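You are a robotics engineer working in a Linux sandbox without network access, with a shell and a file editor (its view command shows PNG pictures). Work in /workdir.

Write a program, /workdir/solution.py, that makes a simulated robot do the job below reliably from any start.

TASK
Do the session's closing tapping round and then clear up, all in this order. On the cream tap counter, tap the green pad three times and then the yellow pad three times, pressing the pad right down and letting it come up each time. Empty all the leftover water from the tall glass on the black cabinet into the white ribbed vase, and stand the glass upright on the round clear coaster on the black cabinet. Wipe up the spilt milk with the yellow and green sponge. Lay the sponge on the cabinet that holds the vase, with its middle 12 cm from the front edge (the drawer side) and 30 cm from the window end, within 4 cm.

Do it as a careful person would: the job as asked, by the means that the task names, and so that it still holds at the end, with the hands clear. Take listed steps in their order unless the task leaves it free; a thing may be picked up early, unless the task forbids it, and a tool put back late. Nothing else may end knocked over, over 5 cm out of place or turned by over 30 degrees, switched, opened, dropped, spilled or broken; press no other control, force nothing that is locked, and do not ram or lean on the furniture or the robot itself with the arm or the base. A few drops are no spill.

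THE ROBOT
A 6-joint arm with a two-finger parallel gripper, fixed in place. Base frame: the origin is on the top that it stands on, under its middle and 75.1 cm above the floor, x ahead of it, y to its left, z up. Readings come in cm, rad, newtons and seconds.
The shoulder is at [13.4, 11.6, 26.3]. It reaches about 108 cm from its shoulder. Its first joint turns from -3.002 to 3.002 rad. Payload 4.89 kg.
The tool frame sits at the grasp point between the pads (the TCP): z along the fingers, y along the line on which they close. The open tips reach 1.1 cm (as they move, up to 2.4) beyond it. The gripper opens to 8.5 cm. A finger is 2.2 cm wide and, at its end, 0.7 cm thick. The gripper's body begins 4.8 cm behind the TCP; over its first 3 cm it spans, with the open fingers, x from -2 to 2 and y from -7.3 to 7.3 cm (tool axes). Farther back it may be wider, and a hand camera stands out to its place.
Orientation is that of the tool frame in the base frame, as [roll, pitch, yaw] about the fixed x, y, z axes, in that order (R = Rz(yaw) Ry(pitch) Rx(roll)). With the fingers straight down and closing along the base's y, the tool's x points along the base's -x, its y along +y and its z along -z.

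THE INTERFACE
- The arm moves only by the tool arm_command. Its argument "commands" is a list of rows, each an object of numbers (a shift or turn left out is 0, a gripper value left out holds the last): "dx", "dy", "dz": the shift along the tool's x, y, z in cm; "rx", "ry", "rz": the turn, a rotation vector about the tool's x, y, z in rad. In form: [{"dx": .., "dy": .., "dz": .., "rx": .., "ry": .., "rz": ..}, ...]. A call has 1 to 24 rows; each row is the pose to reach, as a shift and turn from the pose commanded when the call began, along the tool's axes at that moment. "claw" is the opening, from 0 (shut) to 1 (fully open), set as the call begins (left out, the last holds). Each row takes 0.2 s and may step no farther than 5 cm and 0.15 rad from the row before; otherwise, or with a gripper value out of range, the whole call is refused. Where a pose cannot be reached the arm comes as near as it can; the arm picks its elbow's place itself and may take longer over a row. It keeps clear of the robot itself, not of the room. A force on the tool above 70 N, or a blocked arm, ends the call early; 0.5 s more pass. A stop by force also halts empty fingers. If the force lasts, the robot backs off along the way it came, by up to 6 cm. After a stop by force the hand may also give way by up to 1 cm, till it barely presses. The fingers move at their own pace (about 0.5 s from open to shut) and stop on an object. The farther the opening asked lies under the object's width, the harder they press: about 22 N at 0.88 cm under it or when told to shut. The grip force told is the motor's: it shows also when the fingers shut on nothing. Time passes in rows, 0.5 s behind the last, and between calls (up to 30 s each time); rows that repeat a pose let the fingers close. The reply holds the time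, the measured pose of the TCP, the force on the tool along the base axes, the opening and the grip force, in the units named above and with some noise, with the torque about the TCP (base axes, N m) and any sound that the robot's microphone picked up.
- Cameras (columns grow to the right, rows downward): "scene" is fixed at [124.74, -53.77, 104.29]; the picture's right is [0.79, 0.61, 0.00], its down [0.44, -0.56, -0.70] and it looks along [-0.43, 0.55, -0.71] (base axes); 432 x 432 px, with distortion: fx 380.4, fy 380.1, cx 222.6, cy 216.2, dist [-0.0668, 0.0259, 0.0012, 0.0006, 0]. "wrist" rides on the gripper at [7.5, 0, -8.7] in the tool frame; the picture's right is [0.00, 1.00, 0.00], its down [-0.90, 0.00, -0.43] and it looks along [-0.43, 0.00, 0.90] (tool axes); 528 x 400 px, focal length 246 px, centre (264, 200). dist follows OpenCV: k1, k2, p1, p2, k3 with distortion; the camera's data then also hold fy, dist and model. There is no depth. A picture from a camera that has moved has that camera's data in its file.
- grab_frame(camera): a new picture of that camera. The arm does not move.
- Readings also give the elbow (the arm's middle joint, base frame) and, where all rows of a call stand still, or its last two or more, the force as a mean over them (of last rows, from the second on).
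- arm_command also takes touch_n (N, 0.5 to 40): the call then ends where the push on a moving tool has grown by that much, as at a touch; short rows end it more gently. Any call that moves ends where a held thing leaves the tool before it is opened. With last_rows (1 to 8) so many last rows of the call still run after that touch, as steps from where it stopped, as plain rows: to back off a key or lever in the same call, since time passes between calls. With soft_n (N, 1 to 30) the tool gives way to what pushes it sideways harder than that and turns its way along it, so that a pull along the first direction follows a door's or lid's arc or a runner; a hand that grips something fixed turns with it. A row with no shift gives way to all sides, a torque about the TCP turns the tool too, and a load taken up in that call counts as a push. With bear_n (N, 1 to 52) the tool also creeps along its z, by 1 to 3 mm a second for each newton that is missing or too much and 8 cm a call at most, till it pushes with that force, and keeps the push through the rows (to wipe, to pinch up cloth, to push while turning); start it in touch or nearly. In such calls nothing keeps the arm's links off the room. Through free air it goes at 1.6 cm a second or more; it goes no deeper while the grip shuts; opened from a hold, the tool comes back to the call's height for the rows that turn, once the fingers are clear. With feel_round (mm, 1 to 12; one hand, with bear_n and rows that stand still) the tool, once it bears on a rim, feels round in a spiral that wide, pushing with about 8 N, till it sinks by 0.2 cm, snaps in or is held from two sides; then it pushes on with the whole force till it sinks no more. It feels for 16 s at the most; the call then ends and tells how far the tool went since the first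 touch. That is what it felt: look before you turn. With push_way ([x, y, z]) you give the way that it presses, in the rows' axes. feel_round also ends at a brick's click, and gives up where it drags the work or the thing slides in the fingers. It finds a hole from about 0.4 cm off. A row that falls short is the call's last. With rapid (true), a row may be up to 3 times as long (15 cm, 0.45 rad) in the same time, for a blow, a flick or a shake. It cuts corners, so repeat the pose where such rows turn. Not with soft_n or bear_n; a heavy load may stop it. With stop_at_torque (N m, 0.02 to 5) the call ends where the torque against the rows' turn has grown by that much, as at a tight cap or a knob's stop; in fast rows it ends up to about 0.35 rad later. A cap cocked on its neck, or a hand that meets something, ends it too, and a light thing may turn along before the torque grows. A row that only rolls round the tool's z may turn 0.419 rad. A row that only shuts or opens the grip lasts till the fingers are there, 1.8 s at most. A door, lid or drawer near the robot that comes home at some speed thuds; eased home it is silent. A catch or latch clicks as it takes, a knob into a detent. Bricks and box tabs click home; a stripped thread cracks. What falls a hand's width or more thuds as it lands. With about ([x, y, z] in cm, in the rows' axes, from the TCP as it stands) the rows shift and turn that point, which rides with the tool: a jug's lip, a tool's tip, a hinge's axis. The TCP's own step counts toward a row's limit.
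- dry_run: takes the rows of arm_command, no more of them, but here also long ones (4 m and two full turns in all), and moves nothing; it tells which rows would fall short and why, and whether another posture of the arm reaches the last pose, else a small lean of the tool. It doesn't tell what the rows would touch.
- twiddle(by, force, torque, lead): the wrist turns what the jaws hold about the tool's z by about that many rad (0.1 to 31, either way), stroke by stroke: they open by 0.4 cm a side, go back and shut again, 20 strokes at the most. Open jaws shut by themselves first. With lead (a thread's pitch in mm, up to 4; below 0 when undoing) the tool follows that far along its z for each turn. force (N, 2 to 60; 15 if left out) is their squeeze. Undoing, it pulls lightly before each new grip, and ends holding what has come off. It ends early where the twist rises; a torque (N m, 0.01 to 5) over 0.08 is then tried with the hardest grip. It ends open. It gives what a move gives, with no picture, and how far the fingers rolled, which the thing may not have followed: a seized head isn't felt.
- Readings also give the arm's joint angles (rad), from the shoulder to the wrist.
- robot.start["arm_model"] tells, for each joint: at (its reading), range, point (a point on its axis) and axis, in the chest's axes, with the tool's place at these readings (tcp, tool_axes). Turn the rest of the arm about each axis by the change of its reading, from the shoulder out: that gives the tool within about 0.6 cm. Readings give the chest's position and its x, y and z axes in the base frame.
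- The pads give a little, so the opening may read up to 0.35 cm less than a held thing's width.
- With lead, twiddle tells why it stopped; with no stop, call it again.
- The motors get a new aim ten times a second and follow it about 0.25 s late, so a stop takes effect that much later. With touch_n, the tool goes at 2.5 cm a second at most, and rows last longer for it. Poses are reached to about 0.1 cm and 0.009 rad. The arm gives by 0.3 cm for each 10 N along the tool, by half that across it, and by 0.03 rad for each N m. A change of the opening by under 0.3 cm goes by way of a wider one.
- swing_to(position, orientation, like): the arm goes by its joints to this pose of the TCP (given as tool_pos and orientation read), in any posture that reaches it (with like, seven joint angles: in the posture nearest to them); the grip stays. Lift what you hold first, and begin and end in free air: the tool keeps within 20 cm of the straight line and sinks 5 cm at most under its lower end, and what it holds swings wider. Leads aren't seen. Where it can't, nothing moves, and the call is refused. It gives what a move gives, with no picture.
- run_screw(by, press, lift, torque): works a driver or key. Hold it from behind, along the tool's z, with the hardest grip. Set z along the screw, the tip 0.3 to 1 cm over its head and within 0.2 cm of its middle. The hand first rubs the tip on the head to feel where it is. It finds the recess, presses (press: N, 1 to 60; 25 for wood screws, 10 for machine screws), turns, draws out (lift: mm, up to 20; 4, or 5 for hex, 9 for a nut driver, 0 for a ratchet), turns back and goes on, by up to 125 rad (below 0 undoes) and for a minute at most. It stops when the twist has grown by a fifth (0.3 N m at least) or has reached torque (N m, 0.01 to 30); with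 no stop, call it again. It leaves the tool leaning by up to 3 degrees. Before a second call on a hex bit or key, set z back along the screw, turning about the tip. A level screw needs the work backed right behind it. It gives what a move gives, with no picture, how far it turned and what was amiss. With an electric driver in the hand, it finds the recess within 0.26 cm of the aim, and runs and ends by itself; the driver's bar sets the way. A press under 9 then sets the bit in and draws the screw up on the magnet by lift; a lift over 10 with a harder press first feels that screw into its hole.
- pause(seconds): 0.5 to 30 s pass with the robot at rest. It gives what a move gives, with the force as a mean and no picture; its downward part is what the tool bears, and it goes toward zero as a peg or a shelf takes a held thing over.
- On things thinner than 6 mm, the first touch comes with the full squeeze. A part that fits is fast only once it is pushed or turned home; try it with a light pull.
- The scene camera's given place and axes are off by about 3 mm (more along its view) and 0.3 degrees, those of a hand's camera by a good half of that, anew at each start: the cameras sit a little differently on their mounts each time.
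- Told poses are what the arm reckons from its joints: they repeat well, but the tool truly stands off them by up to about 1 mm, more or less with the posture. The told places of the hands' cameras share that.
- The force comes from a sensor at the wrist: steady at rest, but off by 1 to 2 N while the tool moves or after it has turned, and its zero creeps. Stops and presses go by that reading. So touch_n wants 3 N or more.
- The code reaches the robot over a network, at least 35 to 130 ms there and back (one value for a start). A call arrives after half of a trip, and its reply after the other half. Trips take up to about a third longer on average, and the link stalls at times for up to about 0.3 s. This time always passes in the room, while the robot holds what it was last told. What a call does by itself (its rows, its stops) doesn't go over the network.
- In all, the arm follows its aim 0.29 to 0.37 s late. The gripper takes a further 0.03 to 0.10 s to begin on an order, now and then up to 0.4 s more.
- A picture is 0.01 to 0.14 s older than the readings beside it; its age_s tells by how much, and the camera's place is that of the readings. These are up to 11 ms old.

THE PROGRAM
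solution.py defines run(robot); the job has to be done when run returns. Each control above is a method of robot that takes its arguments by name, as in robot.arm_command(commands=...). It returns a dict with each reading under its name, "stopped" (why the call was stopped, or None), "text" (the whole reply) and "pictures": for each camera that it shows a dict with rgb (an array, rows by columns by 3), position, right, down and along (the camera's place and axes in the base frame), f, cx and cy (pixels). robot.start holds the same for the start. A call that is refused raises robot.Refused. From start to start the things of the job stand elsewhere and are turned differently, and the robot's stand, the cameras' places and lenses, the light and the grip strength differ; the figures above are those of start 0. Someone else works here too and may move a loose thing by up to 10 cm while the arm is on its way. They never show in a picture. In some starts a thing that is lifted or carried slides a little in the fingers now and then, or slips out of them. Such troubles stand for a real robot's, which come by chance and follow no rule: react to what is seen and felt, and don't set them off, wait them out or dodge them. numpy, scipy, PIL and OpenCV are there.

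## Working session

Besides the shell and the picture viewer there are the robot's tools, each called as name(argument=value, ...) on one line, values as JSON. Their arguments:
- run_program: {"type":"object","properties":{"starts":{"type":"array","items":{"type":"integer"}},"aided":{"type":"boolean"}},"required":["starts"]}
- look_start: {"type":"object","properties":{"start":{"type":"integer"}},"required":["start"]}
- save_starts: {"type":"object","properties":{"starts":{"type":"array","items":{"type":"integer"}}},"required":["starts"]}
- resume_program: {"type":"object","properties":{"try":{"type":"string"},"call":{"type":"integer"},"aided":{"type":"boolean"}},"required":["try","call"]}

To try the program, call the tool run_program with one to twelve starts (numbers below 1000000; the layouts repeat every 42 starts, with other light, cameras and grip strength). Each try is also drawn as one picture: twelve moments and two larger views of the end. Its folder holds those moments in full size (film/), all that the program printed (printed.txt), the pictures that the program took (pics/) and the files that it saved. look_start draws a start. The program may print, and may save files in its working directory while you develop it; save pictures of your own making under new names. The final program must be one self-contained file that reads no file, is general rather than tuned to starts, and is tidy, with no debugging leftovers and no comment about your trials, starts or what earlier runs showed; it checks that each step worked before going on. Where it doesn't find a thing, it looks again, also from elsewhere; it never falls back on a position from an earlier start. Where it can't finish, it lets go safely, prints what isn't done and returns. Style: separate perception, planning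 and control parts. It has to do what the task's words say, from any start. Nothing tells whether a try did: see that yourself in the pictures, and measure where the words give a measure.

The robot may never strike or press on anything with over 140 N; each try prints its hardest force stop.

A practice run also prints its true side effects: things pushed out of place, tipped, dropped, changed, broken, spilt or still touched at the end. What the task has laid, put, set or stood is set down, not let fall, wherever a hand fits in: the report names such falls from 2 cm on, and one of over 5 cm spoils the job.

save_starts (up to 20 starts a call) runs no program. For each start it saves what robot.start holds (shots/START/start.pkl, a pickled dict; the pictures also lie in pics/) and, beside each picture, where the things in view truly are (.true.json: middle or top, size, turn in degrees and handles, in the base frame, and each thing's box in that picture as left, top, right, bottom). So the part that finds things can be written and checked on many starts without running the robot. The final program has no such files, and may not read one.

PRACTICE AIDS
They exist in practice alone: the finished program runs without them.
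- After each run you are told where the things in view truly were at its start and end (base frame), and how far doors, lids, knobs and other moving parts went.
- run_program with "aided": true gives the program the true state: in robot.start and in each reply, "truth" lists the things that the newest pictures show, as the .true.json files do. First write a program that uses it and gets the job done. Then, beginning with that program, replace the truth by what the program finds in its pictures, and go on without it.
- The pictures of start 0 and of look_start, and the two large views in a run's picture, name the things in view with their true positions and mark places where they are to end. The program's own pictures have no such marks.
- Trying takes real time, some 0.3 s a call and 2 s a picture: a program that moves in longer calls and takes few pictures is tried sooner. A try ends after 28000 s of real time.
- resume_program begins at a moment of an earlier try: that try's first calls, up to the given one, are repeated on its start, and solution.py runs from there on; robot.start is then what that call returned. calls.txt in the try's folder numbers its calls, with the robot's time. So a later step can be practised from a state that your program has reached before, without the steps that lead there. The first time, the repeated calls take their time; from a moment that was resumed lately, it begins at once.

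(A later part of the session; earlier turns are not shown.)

run_program(starts=[741522,161451,720836,459346,649586,72912,444688,396134,313551,191681,248751,227575], aided=false)

```text
start 741522: the program ran to its end; ended at 247 s after 135 calls; force stops 0; side effects: none; picture: runs/056_start741522/film.png
truly, at the start (base frame, cm): green tapping pad middle [40.0, -9.0, 4.3], slid to -0.0 (shut 0.0, open 0.6); yellow tapping pad middle [47.0, -9.0, 4.3], slid to -0.0 (shut 0.0, open 0.6); tall glass middle [71.7, 16.1, 7.9], turned 55.0 degrees; ribbed vase middle [97.1, 13.4, 13.6], turned 172.0 degrees; glass coaster middle [52.5, 15.5, 0.5], turned 68.0 degrees; sponge middle [101.2, -8.7, 1.6]; right cabinet top top [77.9, 8.0, 0.0], turned 0.0 degrees
truly, at the end (base frame, cm): green tapping pad middle [40.0, -9.0, 4.3], slid to -0.0 (shut 0.0, open 0.6); tall glass middle [52.1, 15.7, 8.4], turned 86.0 degrees; ribbed vase middle [97.1, 13.4, 13.6], turned 172.0 degrees; sponge middle [93.5, -5.4, 1.6]; right cabinet top top [77.9, 8.0, 0.0], turned 0.0 degrees
truly, parts that move: green tapping pad slides from 0 (shut) to 6 (open) mm: -0 at the start, -0 to 6 on the way, -0 at the end; yellow tapping pad slides from 0 (shut) to 6 (open) mm: -0 at the start, -0 to 6 on the way, -0 at the end; counter pointer turns from 0 (shut) to 243 (open) degrees: 0 at the start, 0 to 72.9 on the way, 72.9 at the end; zero button slides from 0 (shut) to 6 (open) mm: -0 at the start, -0 to -0 on the way, -0 at the end; red tapping pad slides from 0 (shut) to 6 (open) mm: -0 at the start, -0 to -0 on the way, -0 at the end; right cabinet upper drawer slides from 0 (shut) to 400 (open) mm: 0 at the start, 0 to 0 on the way, 0 at the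 end
The job is done.

start 161451: the program ran to its end; ended at 247 s after 138 calls; force stops 0; side effects: none; picture: runs/056_start161451/film.png
truly, at the start (base frame, cm): green tapping pad middle [48.1, -9.0, 4.3], slid to -0.0 (shut 0.0, open 0.6); yellow tapping pad middle [55.1, -9.0, 4.3], slid to -0.0 (shut 0.0, open 0.6); tall glass middle [87.6, 21.3, 7.9], turned -25.0 degrees; ribbed vase middle [106.6, 12.9, 13.6], turned 0.0 degrees; glass coaster middle [73.6, 26.5, 0.5], turned 47.0 degrees; sponge middle [106.6, -8.1, 1.6]; right cabinet top top [77.9, 8.0, 0.0], turned 0.0 degrees
truly, at the end (base frame, cm): green tapping pad middle [48.1, -9.0, 4.3], slid to -0.0 (shut 0.0, open 0.6); yellow tapping pad middle [55.1, -9.0, 4.3], slid to -0.0 (shut 0.0, open 0.6); tall glass middle [73.5, 27.3, 8.4], turned 7.0 degrees; ribbed vase middle [106.6, 12.9, 13.6], turned 0.0 degrees; glass coaster middle [73.6, 26.5, 0.5], turned 47.0 degrees; sponge middle [93.9, -5.2, 1.6]; right cabinet top top [77.9, 8.0, 0.0], turned 0.0 degrees; red tapping pad middle [62.1, -9.0, 4.3], slid to -0.0 (shut 0.0, open 0.6); tap counter middle [55.1, -5.0, 1.8], turned 0.0 degrees
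truly, parts that move: green tapping pad slides from 0 (shut) to 6 (open) mm: -0 at the start, -0 to 6 on the way, -0 at the end; yellow tapping pad slides from 0 (shut) to 6 (open) mm: -0 at the start, -0 to 6 on the way, -0 at the end; zero button slides from 0 (shut) to 6 (open) mm: -0 at the start, -0 to -0 on the way, -0 at the end; red tapping pad slides from 0 (shut) to 6 (open) mm: -0 at the start, -0 to -0 on the way, -0 at the end; counter pointer turns from 0 (shut) to 243 (open) degrees: 0 at the start, 0 to 72.9 on the way, 72.9 at the end; right cabinet upper drawer slides from 0 (shut) to 400 (open) mm: 0 at the start, 0 to 0 on the way, 0 at the end
The job is done.

start 720836: the program ran to its end; ended at 246 s after 138 calls; force stops 0; side effects: none; picture: runs/056_start720836/film.png
truly, at the start (base frame, cm): green tapping pad middle [41.6, -4.0, 4.0], slid to -0.0 (shut 0.0, open 0.6); yellow tapping pad middle [48.6, -4.0, 4.1], slid to -0.0 (shut 0.0, open 0.6); tall glass middle [67.6, 24.4, 7.9], turned 5.0 degrees; ribbed vase middle [103.3, 19.8, 13.6], turned 83.0 degrees; glass coaster middle [54.3, 30.0, 0.5], turned 69.0 degrees; sponge middle [99.5, 1.3, 1.6]; right cabinet top top [82.9, 13.0, 0.0], turned 0.0 degrees
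truly, at the end (base frame, cm): green tapping pad middle [41.6, -4.0, 4.0], slid to -0.0 (shut 0.0, open 0.6); yellow tapping pad middle [48.6, -4.0, 4.1], slid to -0.0 (shut 0.0, open 0.6); tall glass middle [54.0, 29.8, 8.4], turned 7.0 degrees; ribbed vase middle [103.3, 19.8, 13.6], turned 83.0 degrees; glass coaster middle [54.3, 30.0, 0.5], turned 70.0 degrees; sponge middle [98.4, -0.7, 1.6]; right cabinet top top [82.9, 13.0, 0.0], turned 0.0 degrees; red tapping pad middle [55.6, -4.0, 4.2], slid to -0.0 (shut 0.0, open 0.6)
truly, parts that move: green tapping pad slides from 0 (shut) to 6 (open) mm: -0 at the start, -0 to 6 on the way, -0 at the end; yellow tapping pad slides from 0 (shut) to 6 (open) mm: -0 at the start, -0 to 6 on the way, -0 at the end; red tapping pad slides from 0 (shut) to 6 (open) mm: -0 at the start, -0 to -0 on the way, -0 at the end; zero button slides from 0 (shut) to 6 (open) mm: -0 at the start, -0 to -0 on the way, -0 at the end; counter pointer turns from 0 (shut) to 243 (open) degrees: 0 at the start, 0 to 72.9 on the way, 72.9 at the end
The job is done.

start 459346: the program ran to its end; ended at 287 s after 174 calls; force stops 0; side effects: none; picture: runs/056_start459346/film.png
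truly, at the start (base frame, cm): green tapping pad middle [51.5, -4.0, 4.3], slid to -0.0 (shut 0.0, open 0.6); yellow tapping pad middle [58.5, -4.0, 4.3], slid to -0.0 (shut 0.0, open 0.6); tall glass middle [79.6, 21.5, 7.9], turned 39.0 degrees; ribbed vase middle [109.9, 17.9, 13.6], turned 0.0 degrees; glass coaster middle [59.3, 16.4, 0.5], turned 61.0 degrees; sponge middle [105.9, -2.1, 1.6]; right cabinet top top [87.9, 13.0, 0.0], turned 0.0 degrees
truly, at the end (base frame, cm): green tapping pad middle [51.5, -4.0, 4.3], slid to -0.0 (shut 0.0, open 0.6); tall glass middle [59.5, 16.9, 8.4], turned -25.0 degrees; ribbed vase middle [109.9, 17.9, 13.6], turned 0.0 degrees; glass coaster middle [59.3, 16.4, 0.5], turned 61.0 degrees; sponge middle [102.8, -0.2, 1.6]; right cabinet top top [87.9, 13.0, 0.0], turned 0.0 degrees; tap counter middle [58.5, 0.0, 1.8], turned 0.0 degrees
truly, parts that move: green tapping pad slides from 0 (shut) to 6 (open) mm: -0 at the start, -0 to 6 on the way, -0 at the end; yellow tapping pad slides from 0 (shut) to 6 (open) mm: -0 at the start, -0 to 6 on the way, -0 at the end; zero button slides from 0 (shut) to 6 (open) mm: -0 at the start, -0 to -0 on the way, -0 at the end; red tapping pad slides from 0 (shut) to 6 (open) mm: -0 at the start, -0 to -0 on the way, -0 at the end; counter pointer turns from 0 (shut) to 243 (open) degrees: 0 at the start, 0 to 72.9 on the way, 72.9 at the end; right cabinet upper drawer slides from 0 (shut) to 400 (open) mm: 0 at the start, 0 to 0 on the way, 0 at the end
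The job is done.

start 649586: the program ran to its end; ended at 280 s after 157 calls; force stops 0; side effects: none; picture: runs/056_start649586/film.png
truly, at the start (base frame, cm): green tapping pad middle [44.4, -4.0, 4.3], slid to -0.0 (shut 0.0, open 0.6); yellow tapping pad middle [51.4, -4.0, 4.3], slid to -0.0 (shut 0.0, open 0.6); tall glass middle [82.7, 11.6, 7.9], turned -144.0 degrees; ribbed vase middle [102.9, 17.9, 13.6], turned 0.0 degrees; glass coaster middle [76.3, 27.4, 0.5], turned 57.0 degrees; sponge middle [106.5, -1.1, 1.6]
truly, at the end (base frame, cm): green tapping pad middle [44.4, -4.0, 4.3], slid to -0.0 (shut 0.0, open 0.6); yellow tapping pad middle [51.4, -4.0, 4.3], slid to -0.0 (shut 0.0, open 0.6); tall glass middle [76.1, 27.5, 8.4], turned -133.0 degrees; ribbed vase middle [102.9, 17.9, 13.6], turned 0.0 degrees; glass coaster middle [76.3, 27.4, 0.5], turned 57.0 degrees; sponge middle [98.6, -0.4, 1.6]; right cabinet top top [82.9, 13.0, 0.0], turned 0.0 degrees; red tapping pad middle [58.4, -4.0, 4.3], slid to -0.0 (shut 0.0, open 0.6); zero button middle [56.7, 2.8, 4.2], slid to -0.0 (shut 0.0, open 0.6)
truly, parts that move: green tapping pad slides from 0 (shut) to 6 (open) mm: -0 at the start, -0 to 6 on the way, -0 at the end; yellow tapping pad slides from 0 (shut) to 6 (open) mm: -0 at the start, -0 to 6 on the way, -0 at the end; red tapping pad slides from 0 (shut) to 6 (open) mm: -0 at the start, -0 to -0 on the way, -0 at the end; zero button slides from 0 (shut) to 6 (open) mm: -0 at the start, -0 to -0 on the way, -0 at the end; counter pointer turns from 0 (shut) to 243 (open) degrees: 0 at the start, 0 to 72.9 on the way, 72.9 at the end; right cabinet upper drawer slides from 0 (shut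) to 400 (open) mm: 0 at the start, 0 to 0 on the way, 0 at the end
The job is done.

start 72912: the program ran to its end; ended at 239 s after 137 calls; force stops 0; side effects: none; picture: runs/056_start72912/film.png
truly, at the start (base frame, cm): green tapping pad middle [45.9, -4.0, 4.3], slid to -0.0 (shut 0.0, open 0.6); yellow tapping pad middle [52.9, -4.0, 4.3], slid to -0.0 (shut 0.0, open 0.6); tall glass middle [86.4, 16.8, 7.9], turned -34.0 degrees; ribbed vase middle [104.4, 17.9, 13.6], turned 0.0 degrees; glass coaster middle [52.7, 23.7, 0.5], turned 66.0 degrees; sponge middle [103.0, -4.0, 1.6]; right cabinet top top [82.9, 13.0, 0.0], turned 0.0 degrees
truly, at the end (base frame, cm): green tapping pad middle [45.9, -4.0, 4.3], slid to -0.0 (shut 0.0, open 0.6); tall glass middle [52.8, 23.7, 8.4], turned 44.0 degrees; ribbed vase middle [104.4, 17.9, 13.6], turned 0.0 degrees; sponge middle [99.0, -0.5, 1.6]; right cabinet top top [82.9, 13.0, 0.0], turned 0.0 degrees; zero button middle [58.2, 2.8, 4.2], slid to -0.0 (shut 0.0, open 0.6)
truly, parts that move: green tapping pad slides from 0 (shut) to 6 (open) mm: -0 at the start, -0 to 6 on the way, -0 at the end; yellow tapping pad slides from 0 (shut) to 6 (open) mm: -0 at the start, -0 to 6 on the way, -0 at the end; red tapping pad slides from 0 (shut) to 6 (open) mm: -0 at the start, -0 to -0 on the way, -0 at the end; zero button slides from 0 (shut) to 6 (open) mm: -0 at the start, -0 to -0 on the way, -0 at the end; counter pointer turns from 0 (shut) to 243 (open) degrees: 0 at the start, 0 to 72.9 on the way, 72.9 at the end; right cabinet upper drawer slides from 0 (shut) to 400 (open) mm: 0 at the start, 0 to 0 on the way, 0 at the end
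The job is done.

start 444688: the program ran to its end; ended at 356 s after 199 calls; force stops 0; side effects: none; picture: runs/056_start444688/film.png
truly, at the start (base frame, cm): green tapping pad middle [51.5, -4.0, 4.3], slid to -0.0 (shut 0.0, open 0.6); yellow tapping pad middle [58.5, -4.0, 4.3], slid to -0.0 (shut 0.0, open 0.6); tall glass middle [79.6, 21.5, 7.9], turned 39.0 degrees; ribbed vase middle [109.9, 17.9, 13.6], turned 0.0 degrees; glass coaster middle [59.3, 16.4, 0.5], turned 61.0 degrees; sponge middle [105.9, -2.1, 1.6]; right cabinet top top [87.9, 13.0, 0.0], turned 0.0 degrees
truly, at the end (base frame, cm): green tapping pad middle [51.5, -4.0, 4.3], slid to -0.0 (shut 0.0, open 0.6); yellow tapping pad middle [58.5, -4.0, 4.3], slid to -0.0 (shut 0.0, open 0.6); tall glass middle [59.6, 16.6, 8.4], turned -32.0 degrees; ribbed vase middle [109.9, 17.9, 13.6], turned 0.0 degrees; glass coaster middle [59.3, 16.4, 0.5], turned 61.0 degrees; sponge middle [103.9, -0.5, 1.6]; right cabinet top top [87.9, 13.0, 0.0], turned 0.0 degrees; red tapping pad middle [65.5, -4.0, 4.3], slid to -0.0 (shut 0.0, open 0.6); zero button middle [63.8, 2.8, 4.2], slid to -0.0 (shut 0.0, open 0.6); tap counter middle [58.5, 0.0, 1.8], turned 0.0 degrees
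truly, parts that move: green tapping pad slides from 0 (shut) to 6 (open) mm: -0 at the start, -0 to 6 on the way, -0 at the end; yellow tapping pad slides from 0 (shut) to 6 (open) mm: -0 at the start, -0 to 6 on the way, -0 at the end; zero button slides from 0 (shut) to 6 (open) mm: -0 at the start, -0 to -0 on the way, -0 at the end; red tapping pad slides from 0 (shut) to 6 (open) mm: -0 at the start, -0 to -0 on the way, -0 at the end; counter pointer turns from 0 (shut) to 243 (open) degrees: 0 at the start, 0 to 72.9 on the way, 72.9 at the end; right cabinet upper drawer slides from 0 (shut) to 400 (open) mm: 0 at the start, 0 to 0 on the way, 0 at the end
The job is done.

start 396134: the program ran to its end; ended at 258 s after 139 calls; force stops 0; side effects: none; picture: runs/056_start396134/film.png
truly, at the start (base frame, cm): green tapping pad middle [41.6, -4.0, 4.0], slid to -0.0 (shut 0.0, open 0.6); yellow tapping pad middle [48.6, -4.0, 4.1], slid to -0.0 (shut 0.0, open 0.6); tall glass middle [67.6, 24.4, 7.9], turned 5.0 degrees; ribbed vase middle [103.3, 19.8, 13.6], turned 83.0 degrees; glass coaster middle [54.3, 30.0, 0.5], turned 69.0 degrees; sponge middle [99.5, 1.3, 1.6]; right cabinet top top [82.9, 13.0, 0.0], turned 0.0 degrees
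truly, at the end (base frame, cm): yellow tapping pad middle [48.6, -4.0, 4.1], slid to -0.0 (shut 0.0, open 0.6); tall glass middle [54.2, 30.0, 8.4], turned 5.0 degrees; ribbed vase middle [103.3, 19.8, 13.6], turned 83.0 degrees; sponge middle [99.0, -0.5, 1.6]; right cabinet top top [82.9, 13.0, 0.0], turned 0.0 degrees; red tapping pad middle [55.6, -4.0, 4.2], slid to -0.0 (shut 0.0, open 0.6)
truly, parts that move: green tapping pad slides from 0 (shut) to 6 (open) mm: -0 at the start, -0 to 6 on the way, -0 at the end; yellow tapping pad slides from 0 (shut) to 6 (open) mm: -0 at the start, -0 to 6 on the way, -0 at the end; red tapping pad slides from 0 (shut) to 6 (open) mm: -0 at the start, -0 to -0 on the way, -0 at the end; zero button slides from 0 (shut) to 6 (open) mm: -0 at the start, -0 to -0 on the way, -0 at the end; counter pointer turns from 0 (shut) to 243 (open) degrees: 0 at the start, 0 to 72.9 on the way, 72.9 at the end; right cabinet upper drawer slides from 0 (shut) to 400 (open) mm: 0 at the start, 0 to 0 on the way, 0 at the end
The job is done.

start 313551: the program ran to its end; ended at 249 s after 140 calls; force stops 0; side effects: none; picture: runs/056_start313551/film.png
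truly, at the start (base frame, cm): green tapping pad middle [40.7, -4.0, 3.9], slid to -0.0 (shut 0.0, open 0.6); yellow tapping pad middle [47.7, -4.0, 4.1], slid to -0.0 (shut 0.0, open 0.6); tall glass middle [62.0, 29.3, 7.9], turned -161.0 degrees; ribbed vase middle [98.7, 19.5, 13.6], turned -174.0 degrees; glass coaster middle [49.5, 27.9, 0.5], turned 56.0 degrees; sponge middle [99.3, -3.4, 1.6]; right cabinet top top [82.9, 13.0, 0.0], turned 0.0 degrees
truly, at the end (base frame, cm): green tapping pad middle [40.7, -4.0, 3.9], slid to -0.0 (shut 0.0, open 0.6); yellow tapping pad middle [47.7, -4.0, 4.1], slid to -0.0 (shut 0.0, open 0.6); tall glass middle [49.1, 28.0, 8.4], turned -151.0 degrees; ribbed vase middle [98.7, 19.5, 13.6], turned -174.0 degrees; sponge middle [99.0, -0.4, 1.6]; right cabinet top top [82.9, 13.0, 0.0], turned 0.0 degrees
truly, parts that move: green tapping pad slides from 0 (shut) to 6 (open) mm: -0 at the start, -0 to 6 on the way, -0 at the end; yellow tapping pad slides from 0 (shut) to 6 (open) mm: -0 at the start, -0 to 6 on the way, -0 at the end; zero button slides from 0 (shut) to 6 (open) mm: -0 at the start, -0 to -0 on the way, -0 at the end; red tapping pad slides from 0 (shut) to 6 (open) mm: -0 at the start, -0 to -0 on the way, -0 at the end; counter pointer turns from 0 (shut) to 243 (open) degrees: 0.1 at the start, 0.1 to 72.9 on the way, 72.9 at the end; right cabinet upper drawer slides from 0 (shut) to 400 (open) mm: 0 at the start, 0 to 0 on the way, 0 at the end
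The job is done.

start 191681: the program ran to its end; ended at 280 s after 158 calls; force stops 0; side effects: none; picture: runs/056_start191681/film.png
truly, at the start (base frame, cm): green tapping pad middle [39.7, -9.0, 4.3], slid to -0.0 (shut 0.0, open 0.6); yellow tapping pad middle [46.7, -9.0, 4.3], slid to -0.0 (shut 0.0, open 0.6); tall glass middle [48.2, 11.8, 7.9], turned -16.0 degrees; ribbed vase middle [98.2, 12.9, 13.6], turned 0.0 degrees; glass coaster middle [38.4, 25.5, 0.5], turned -83.0 degrees; sponge middle [102.8, -7.9, 1.6]; right cabinet top top [77.9, 8.0, 0.0], turned 0.0 degrees
truly, at the end (base frame, cm): green tapping pad middle [39.7, -9.0, 4.3], slid to -0.0 (shut 0.0, open 0.6); yellow tapping pad middle [46.7, -9.0, 4.3], slid to -0.0 (shut 0.0, open 0.6); tall glass middle [37.9, 25.6, 8.4], turned 32.0 degrees; ribbed vase middle [98.2, 12.9, 13.6], turned 0.0 degrees; sponge middle [93.2, -5.0, 1.6]; right cabinet top top [77.9, 8.0, 0.0], turned 0.0 degrees; red tapping pad middle [53.7, -9.0, 4.3], slid to -0.0 (shut 0.0, open 0.6)
truly, parts that move: green tapping pad slides from 0 (shut) to 6 (open) mm: -0 at the start, -0 to 6 on the way, -0 at the end; yellow tapping pad slides from 0 (shut) to 6 (open) mm: -0 at the start, -0 to 6 on the way, -0 at the end; zero button slides from 0 (shut) to 6 (open) mm: -0 at the start, -0 to -0 on the way, -0 at the end; red tapping pad slides from 0 (shut) to 6 (open) mm: -0 at the start, -0 to -0 on the way, -0 at the end; counter pointer turns from 0 (shut) to 243 (open) degrees: 0 at the start, 0 to 72.9 on the way, 72.9 at the end; right cabinet upper drawer slides from 0 (shut) to 400 (open) mm: 0 at the start, 0 to 0 on the way, 0 at the end
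The job is done.

start 248751: the program ran to its end; ended at 239 s after 138 calls; force stops 0; side effects: none; picture: runs/056_start248751/film.png
truly, at the start (base frame, cm): green tapping pad middle [44.9, -4.0, 4.3], slid to -0.0 (shut 0.0, open 0.6); yellow tapping pad middle [51.9, -4.0, 4.3], slid to -0.0 (shut 0.0, open 0.6); tall glass middle [81.2, 18.6, 7.9], turned -174.0 degrees; ribbed vase middle [101.8, 19.0, 13.6], turned 97.0 degrees; glass coaster middle [55.6, 35.1, 0.5], turned 15.0 degrees; sponge middle [99.0, -1.2, 1.6]; right cabinet top top [82.9, 13.0, 0.0], turned 0.0 degrees
truly, at the end (base frame, cm): tall glass middle [55.5, 35.2, 8.4], turned 168.0 degrees; ribbed vase middle [101.8, 19.0, 13.6], turned 97.0 degrees; sponge middle [98.5, -0.1, 1.6]; right cabinet top top [82.9, 13.0, 0.0], turned 0.0 degrees; red tapping pad middle [58.9, -4.0, 4.3], slid to -0.0 (shut 0.0, open 0.6); zero button middle [57.2, 2.8, 4.2], slid to -0.0 (shut 0.0, open 0.6)
truly, parts that move: green tapping pad slides from 0 (shut) to 6 (open) mm: -0 at the start, -0 to 6 on the way, -0 at the end; yellow tapping pad slides from 0 (shut) to 6 (open) mm: -0 at the start, -0 to 6 on the way, -0 at the end; red tapping pad slides from 0 (shut) to 6 (open) mm: -0 at the start, -0 to -0 on the way, -0 at the end; zero button slides from 0 (shut) to 6 (open) mm: -0 at the start, -0 to -0 on the way, -0 at the end; counter pointer turns from 0 (shut) to 243 (open) degrees: 0 at the start, 0 to 72.9 on the way, 72.9 at the end; right cabinet upper drawer slides from 0 (shut) to 400 (open) mm: 0 at the start, 0 to 0 on the way, 0 at the end
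The job is done.

start 227575: the program ran to its end; ended at 287 s after 159 calls; force stops 0; side effects: none; picture: runs/056_start227575/film.png
truly, at the start (base frame, cm): green tapping pad middle [20.5, -33.2, 4.2], slid to -0.0 (shut 0.0, open 0.6); yellow tapping pad middle [25.4, -38.2, 4.2], slid to -0.0 (shut 0.0, open 0.6); tall glass middle [54.4, -36.0, 7.9], turned -24.0 degrees; ribbed vase middle [82.0, -63.5, 13.6], turned 131.0 degrees; glass coaster middle [62.2, -27.6, 0.5], turned -30.0 degrees; sponge middle [70.1, -81.4, 1.6]; right cabinet top top [60.7, -49.4, 0.0], turned -45.0 degrees
truly, at the end (base frame, cm): green tapping pad middle [20.5, -33.2, 4.2], slid to -0.0 (shut 0.0, open 0.6); yellow tapping pad middle [25.4, -38.2, 4.2], slid to -0.0 (shut 0.0, open 0.6); tall glass middle [62.3, -27.9, 8.4], turned -24.0 degrees; ribbed vase middle [82.0, -63.5, 13.6], turned 131.0 degrees; glass coaster middle [62.2, -27.6, 0.5], turned -30.0 degrees; sponge middle [62.0, -70.0, 1.6]; right cabinet top top [60.7, -49.4, 0.0], turned -45.0 degrees; red tapping pad middle [30.4, -43.1, 4.3], slid to -0.0 (shut 0.0, open 0.6); zero button middle [34.0, -37.1, 4.2], slid to -0.0 (shut 0.0, open 0.6)
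truly, parts that move: green tapping pad slides from 0 (shut) to 6 (open) mm: -0 at the start, -0 to 6 on the way, -0 at the end; yellow tapping pad slides from 0 (shut) to 6 (open) mm: -0 at the start, -0 to 6 on the way, -0 at the end; red tapping pad slides from 0 (shut) to 6 (open) mm: -0 at the start, -0 to -0 on the way, -0 at the end; zero button slides from 0 (shut) to 6 (open) mm: -0 at the start, -0 to -0 on the way, -0 at the end; counter pointer turns from 0 (shut) to 243 (open) degrees: 0 at the start, 0 to 72.9 on the way, 72.9 at the end; right cabinet upper drawer slides from 0 (shut) to 400 (open) mm: 0 at the start, 0 to 0 on the way, 0 at the end
The job is done.
```

```bash
cd /workdir && cmp solution.py final.py && wc -l solution.py && ./py exp/endshow.py '056*' && ls tries | tail -14
```

```text
1629 solution.pyls: cannot access 'tries': No such file or directory
```

View /workdir/tmp/a.png

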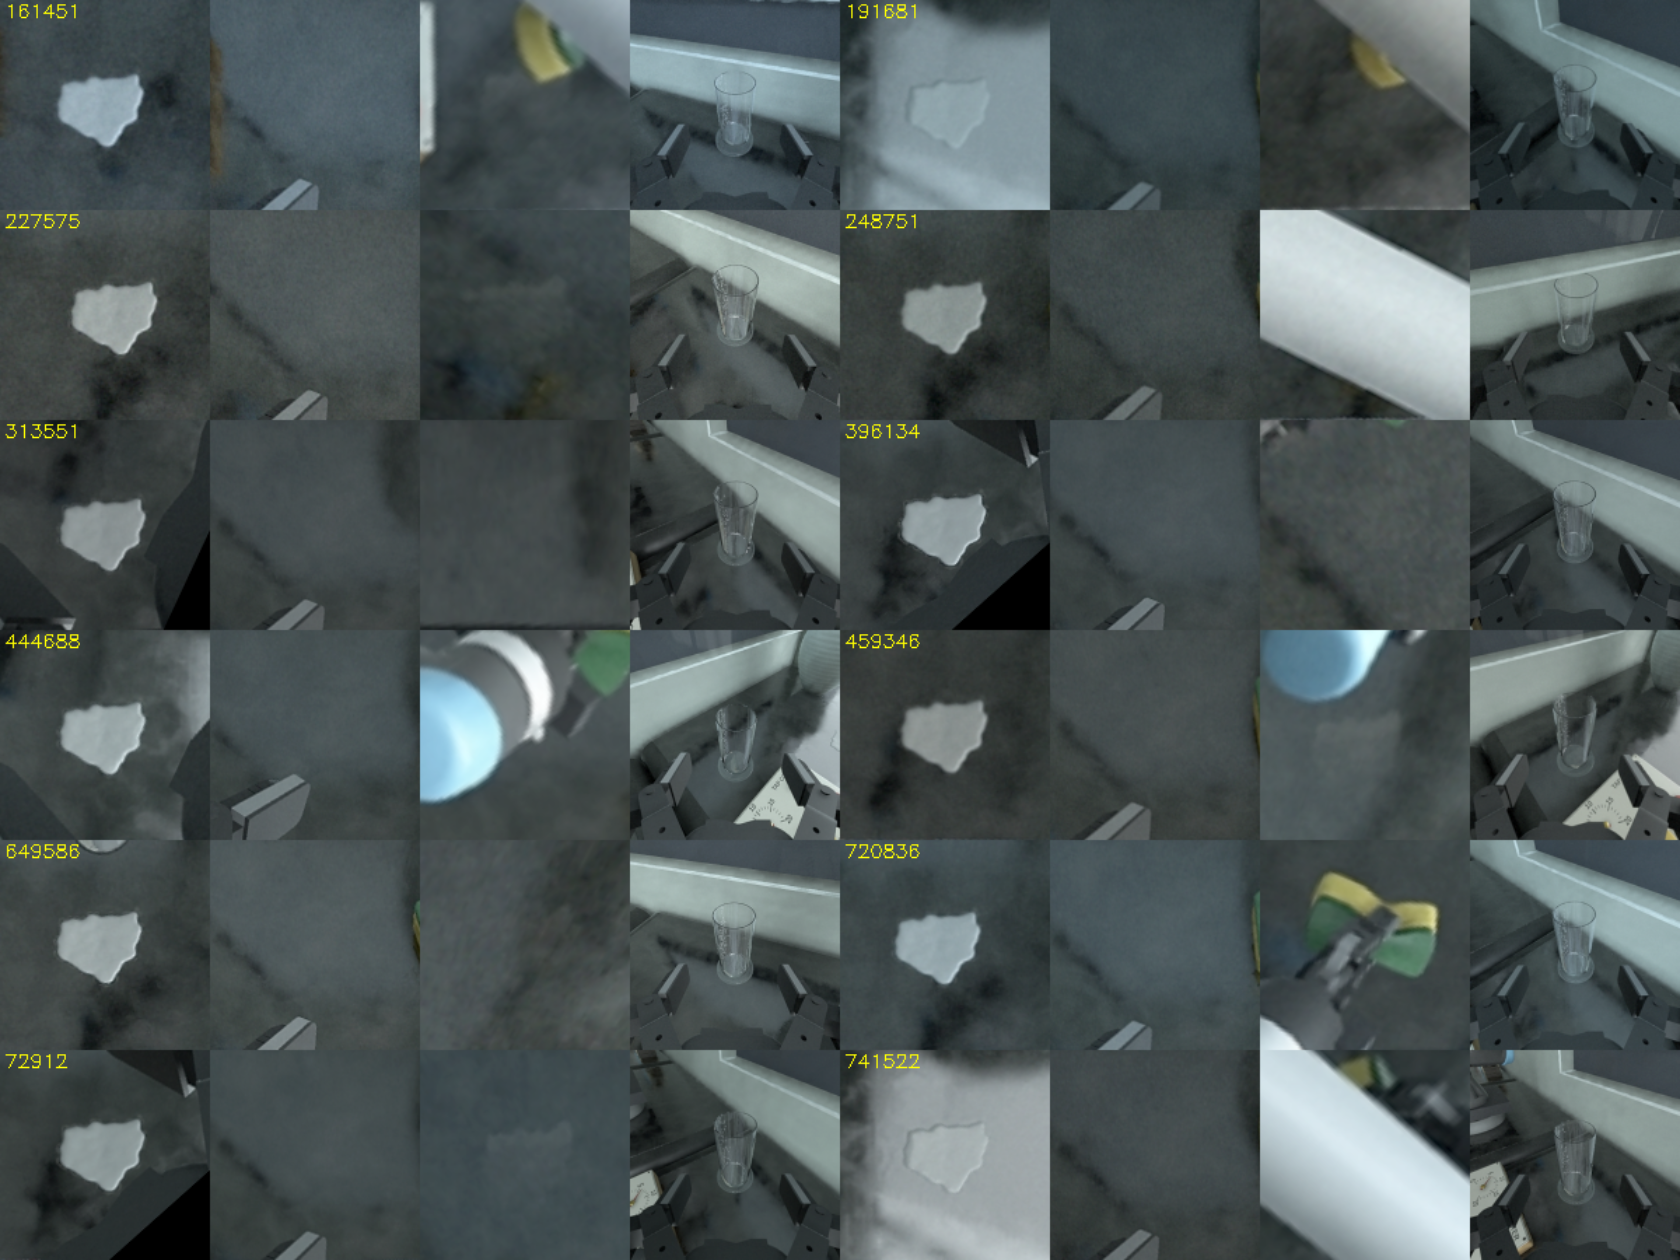

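```bash
cd /workdir && cat exp/endshow.py && ls && ls -d */056* 2>/dev/null
```

```text
# from any run (final or dev): crops of the milk before / at the end, and of the glass before / on the coaster
from exp.surveyset import *
import sys
rows=[]
def top(d,cab,c,half=11,px=150):
    g=np.linspace(-half,half,px);x,y=np.meshgrid(g,-g);P=Picture(d)
    pix=P.project(placed(cab,np.stack([x+c[0],y+c[1],0*x],-1)).astype(np.float32))
    return cv2.remap(d['rgb'],pix.astype(np.float32),None,cv2.INTER_LINEAR)
for r in sorted(glob.glob('/workdir/runs/'+sys.argv[1])):
    n=int(re.findall(r'start(\d+)',r)[0]);fs=sorted(glob.glob(r+'/pics/*.png'))
    K,P,T,cab=load(n,fs[2:10]);lay=Layout(cab,{k:v for k,v in T.items() if k!='coaster'});Sight(lay).find_milk(P[2:])
    c=placed(inverse(cab),lay.milk.mean(0));W=[f for f in fs if 'wrist' in f]
    def seen(f):
        d=data(f);return Picture(d).without_fingers(8.5).shows(Picture(d).project(lay.milk[None].astype(np.float32))).mean()
    first=max(W[2:5],key=seen);last=max(W[-3:][::-1],key=lambda f:round(seen(f),1))
    ims=[top(data(first),cab,c),top(data(last),cab,c),top(data([f for f in fs if 'scene' in f][-1]),cab,c)]
    # the picture after letting go of the glass: the last one from near the coaster
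    g=origin(T['coaster'])+8*Z;near=[f for f in W if 14<norm(np.array(data(f)['position'])-g)<30 and unit(g-data(f)['position'])@data(f)['along']>0.85]
    d=data(near[-1]);ims.append(cv2.resize(d['rgb'][:,64:464],(150,150),interpolation=cv2.INTER_AREA))
    im=(255*(np.hstack(ims)/255)**0.75).astype(np.uint8);cv2.putText(im,str(n),(3,12),0,0.45,(255,255,0),1);rows.append(im)
while len(rows)%2: rows.append(0*rows[0])
Image.fromarray(cv2.resize(np.vstack([np.hstack(rows[i:i+2]) for i in range(0,len(rows),2)]),None,fx=1.4,fy=1.4)).save('tmp/a.png')
__pycache__
build.sh
dev.py
exp
final.py
geo.py
logs.py
mont.py
pics
py
runs
shots
showlog.py
solution.py
src
src_v042
src_v047
src_v048
start0
summ.py
tmp
truth.py
runs/056_start161451
runs/056_start191681
runs/056_start227575
runs/056_start248751
runs/056_start313551
runs/056_start396134
runs/056_start444688
runs/056_start459346
runs/056_start649586
runs/056_start720836
runs/056_start72912
runs/056_start741522
```

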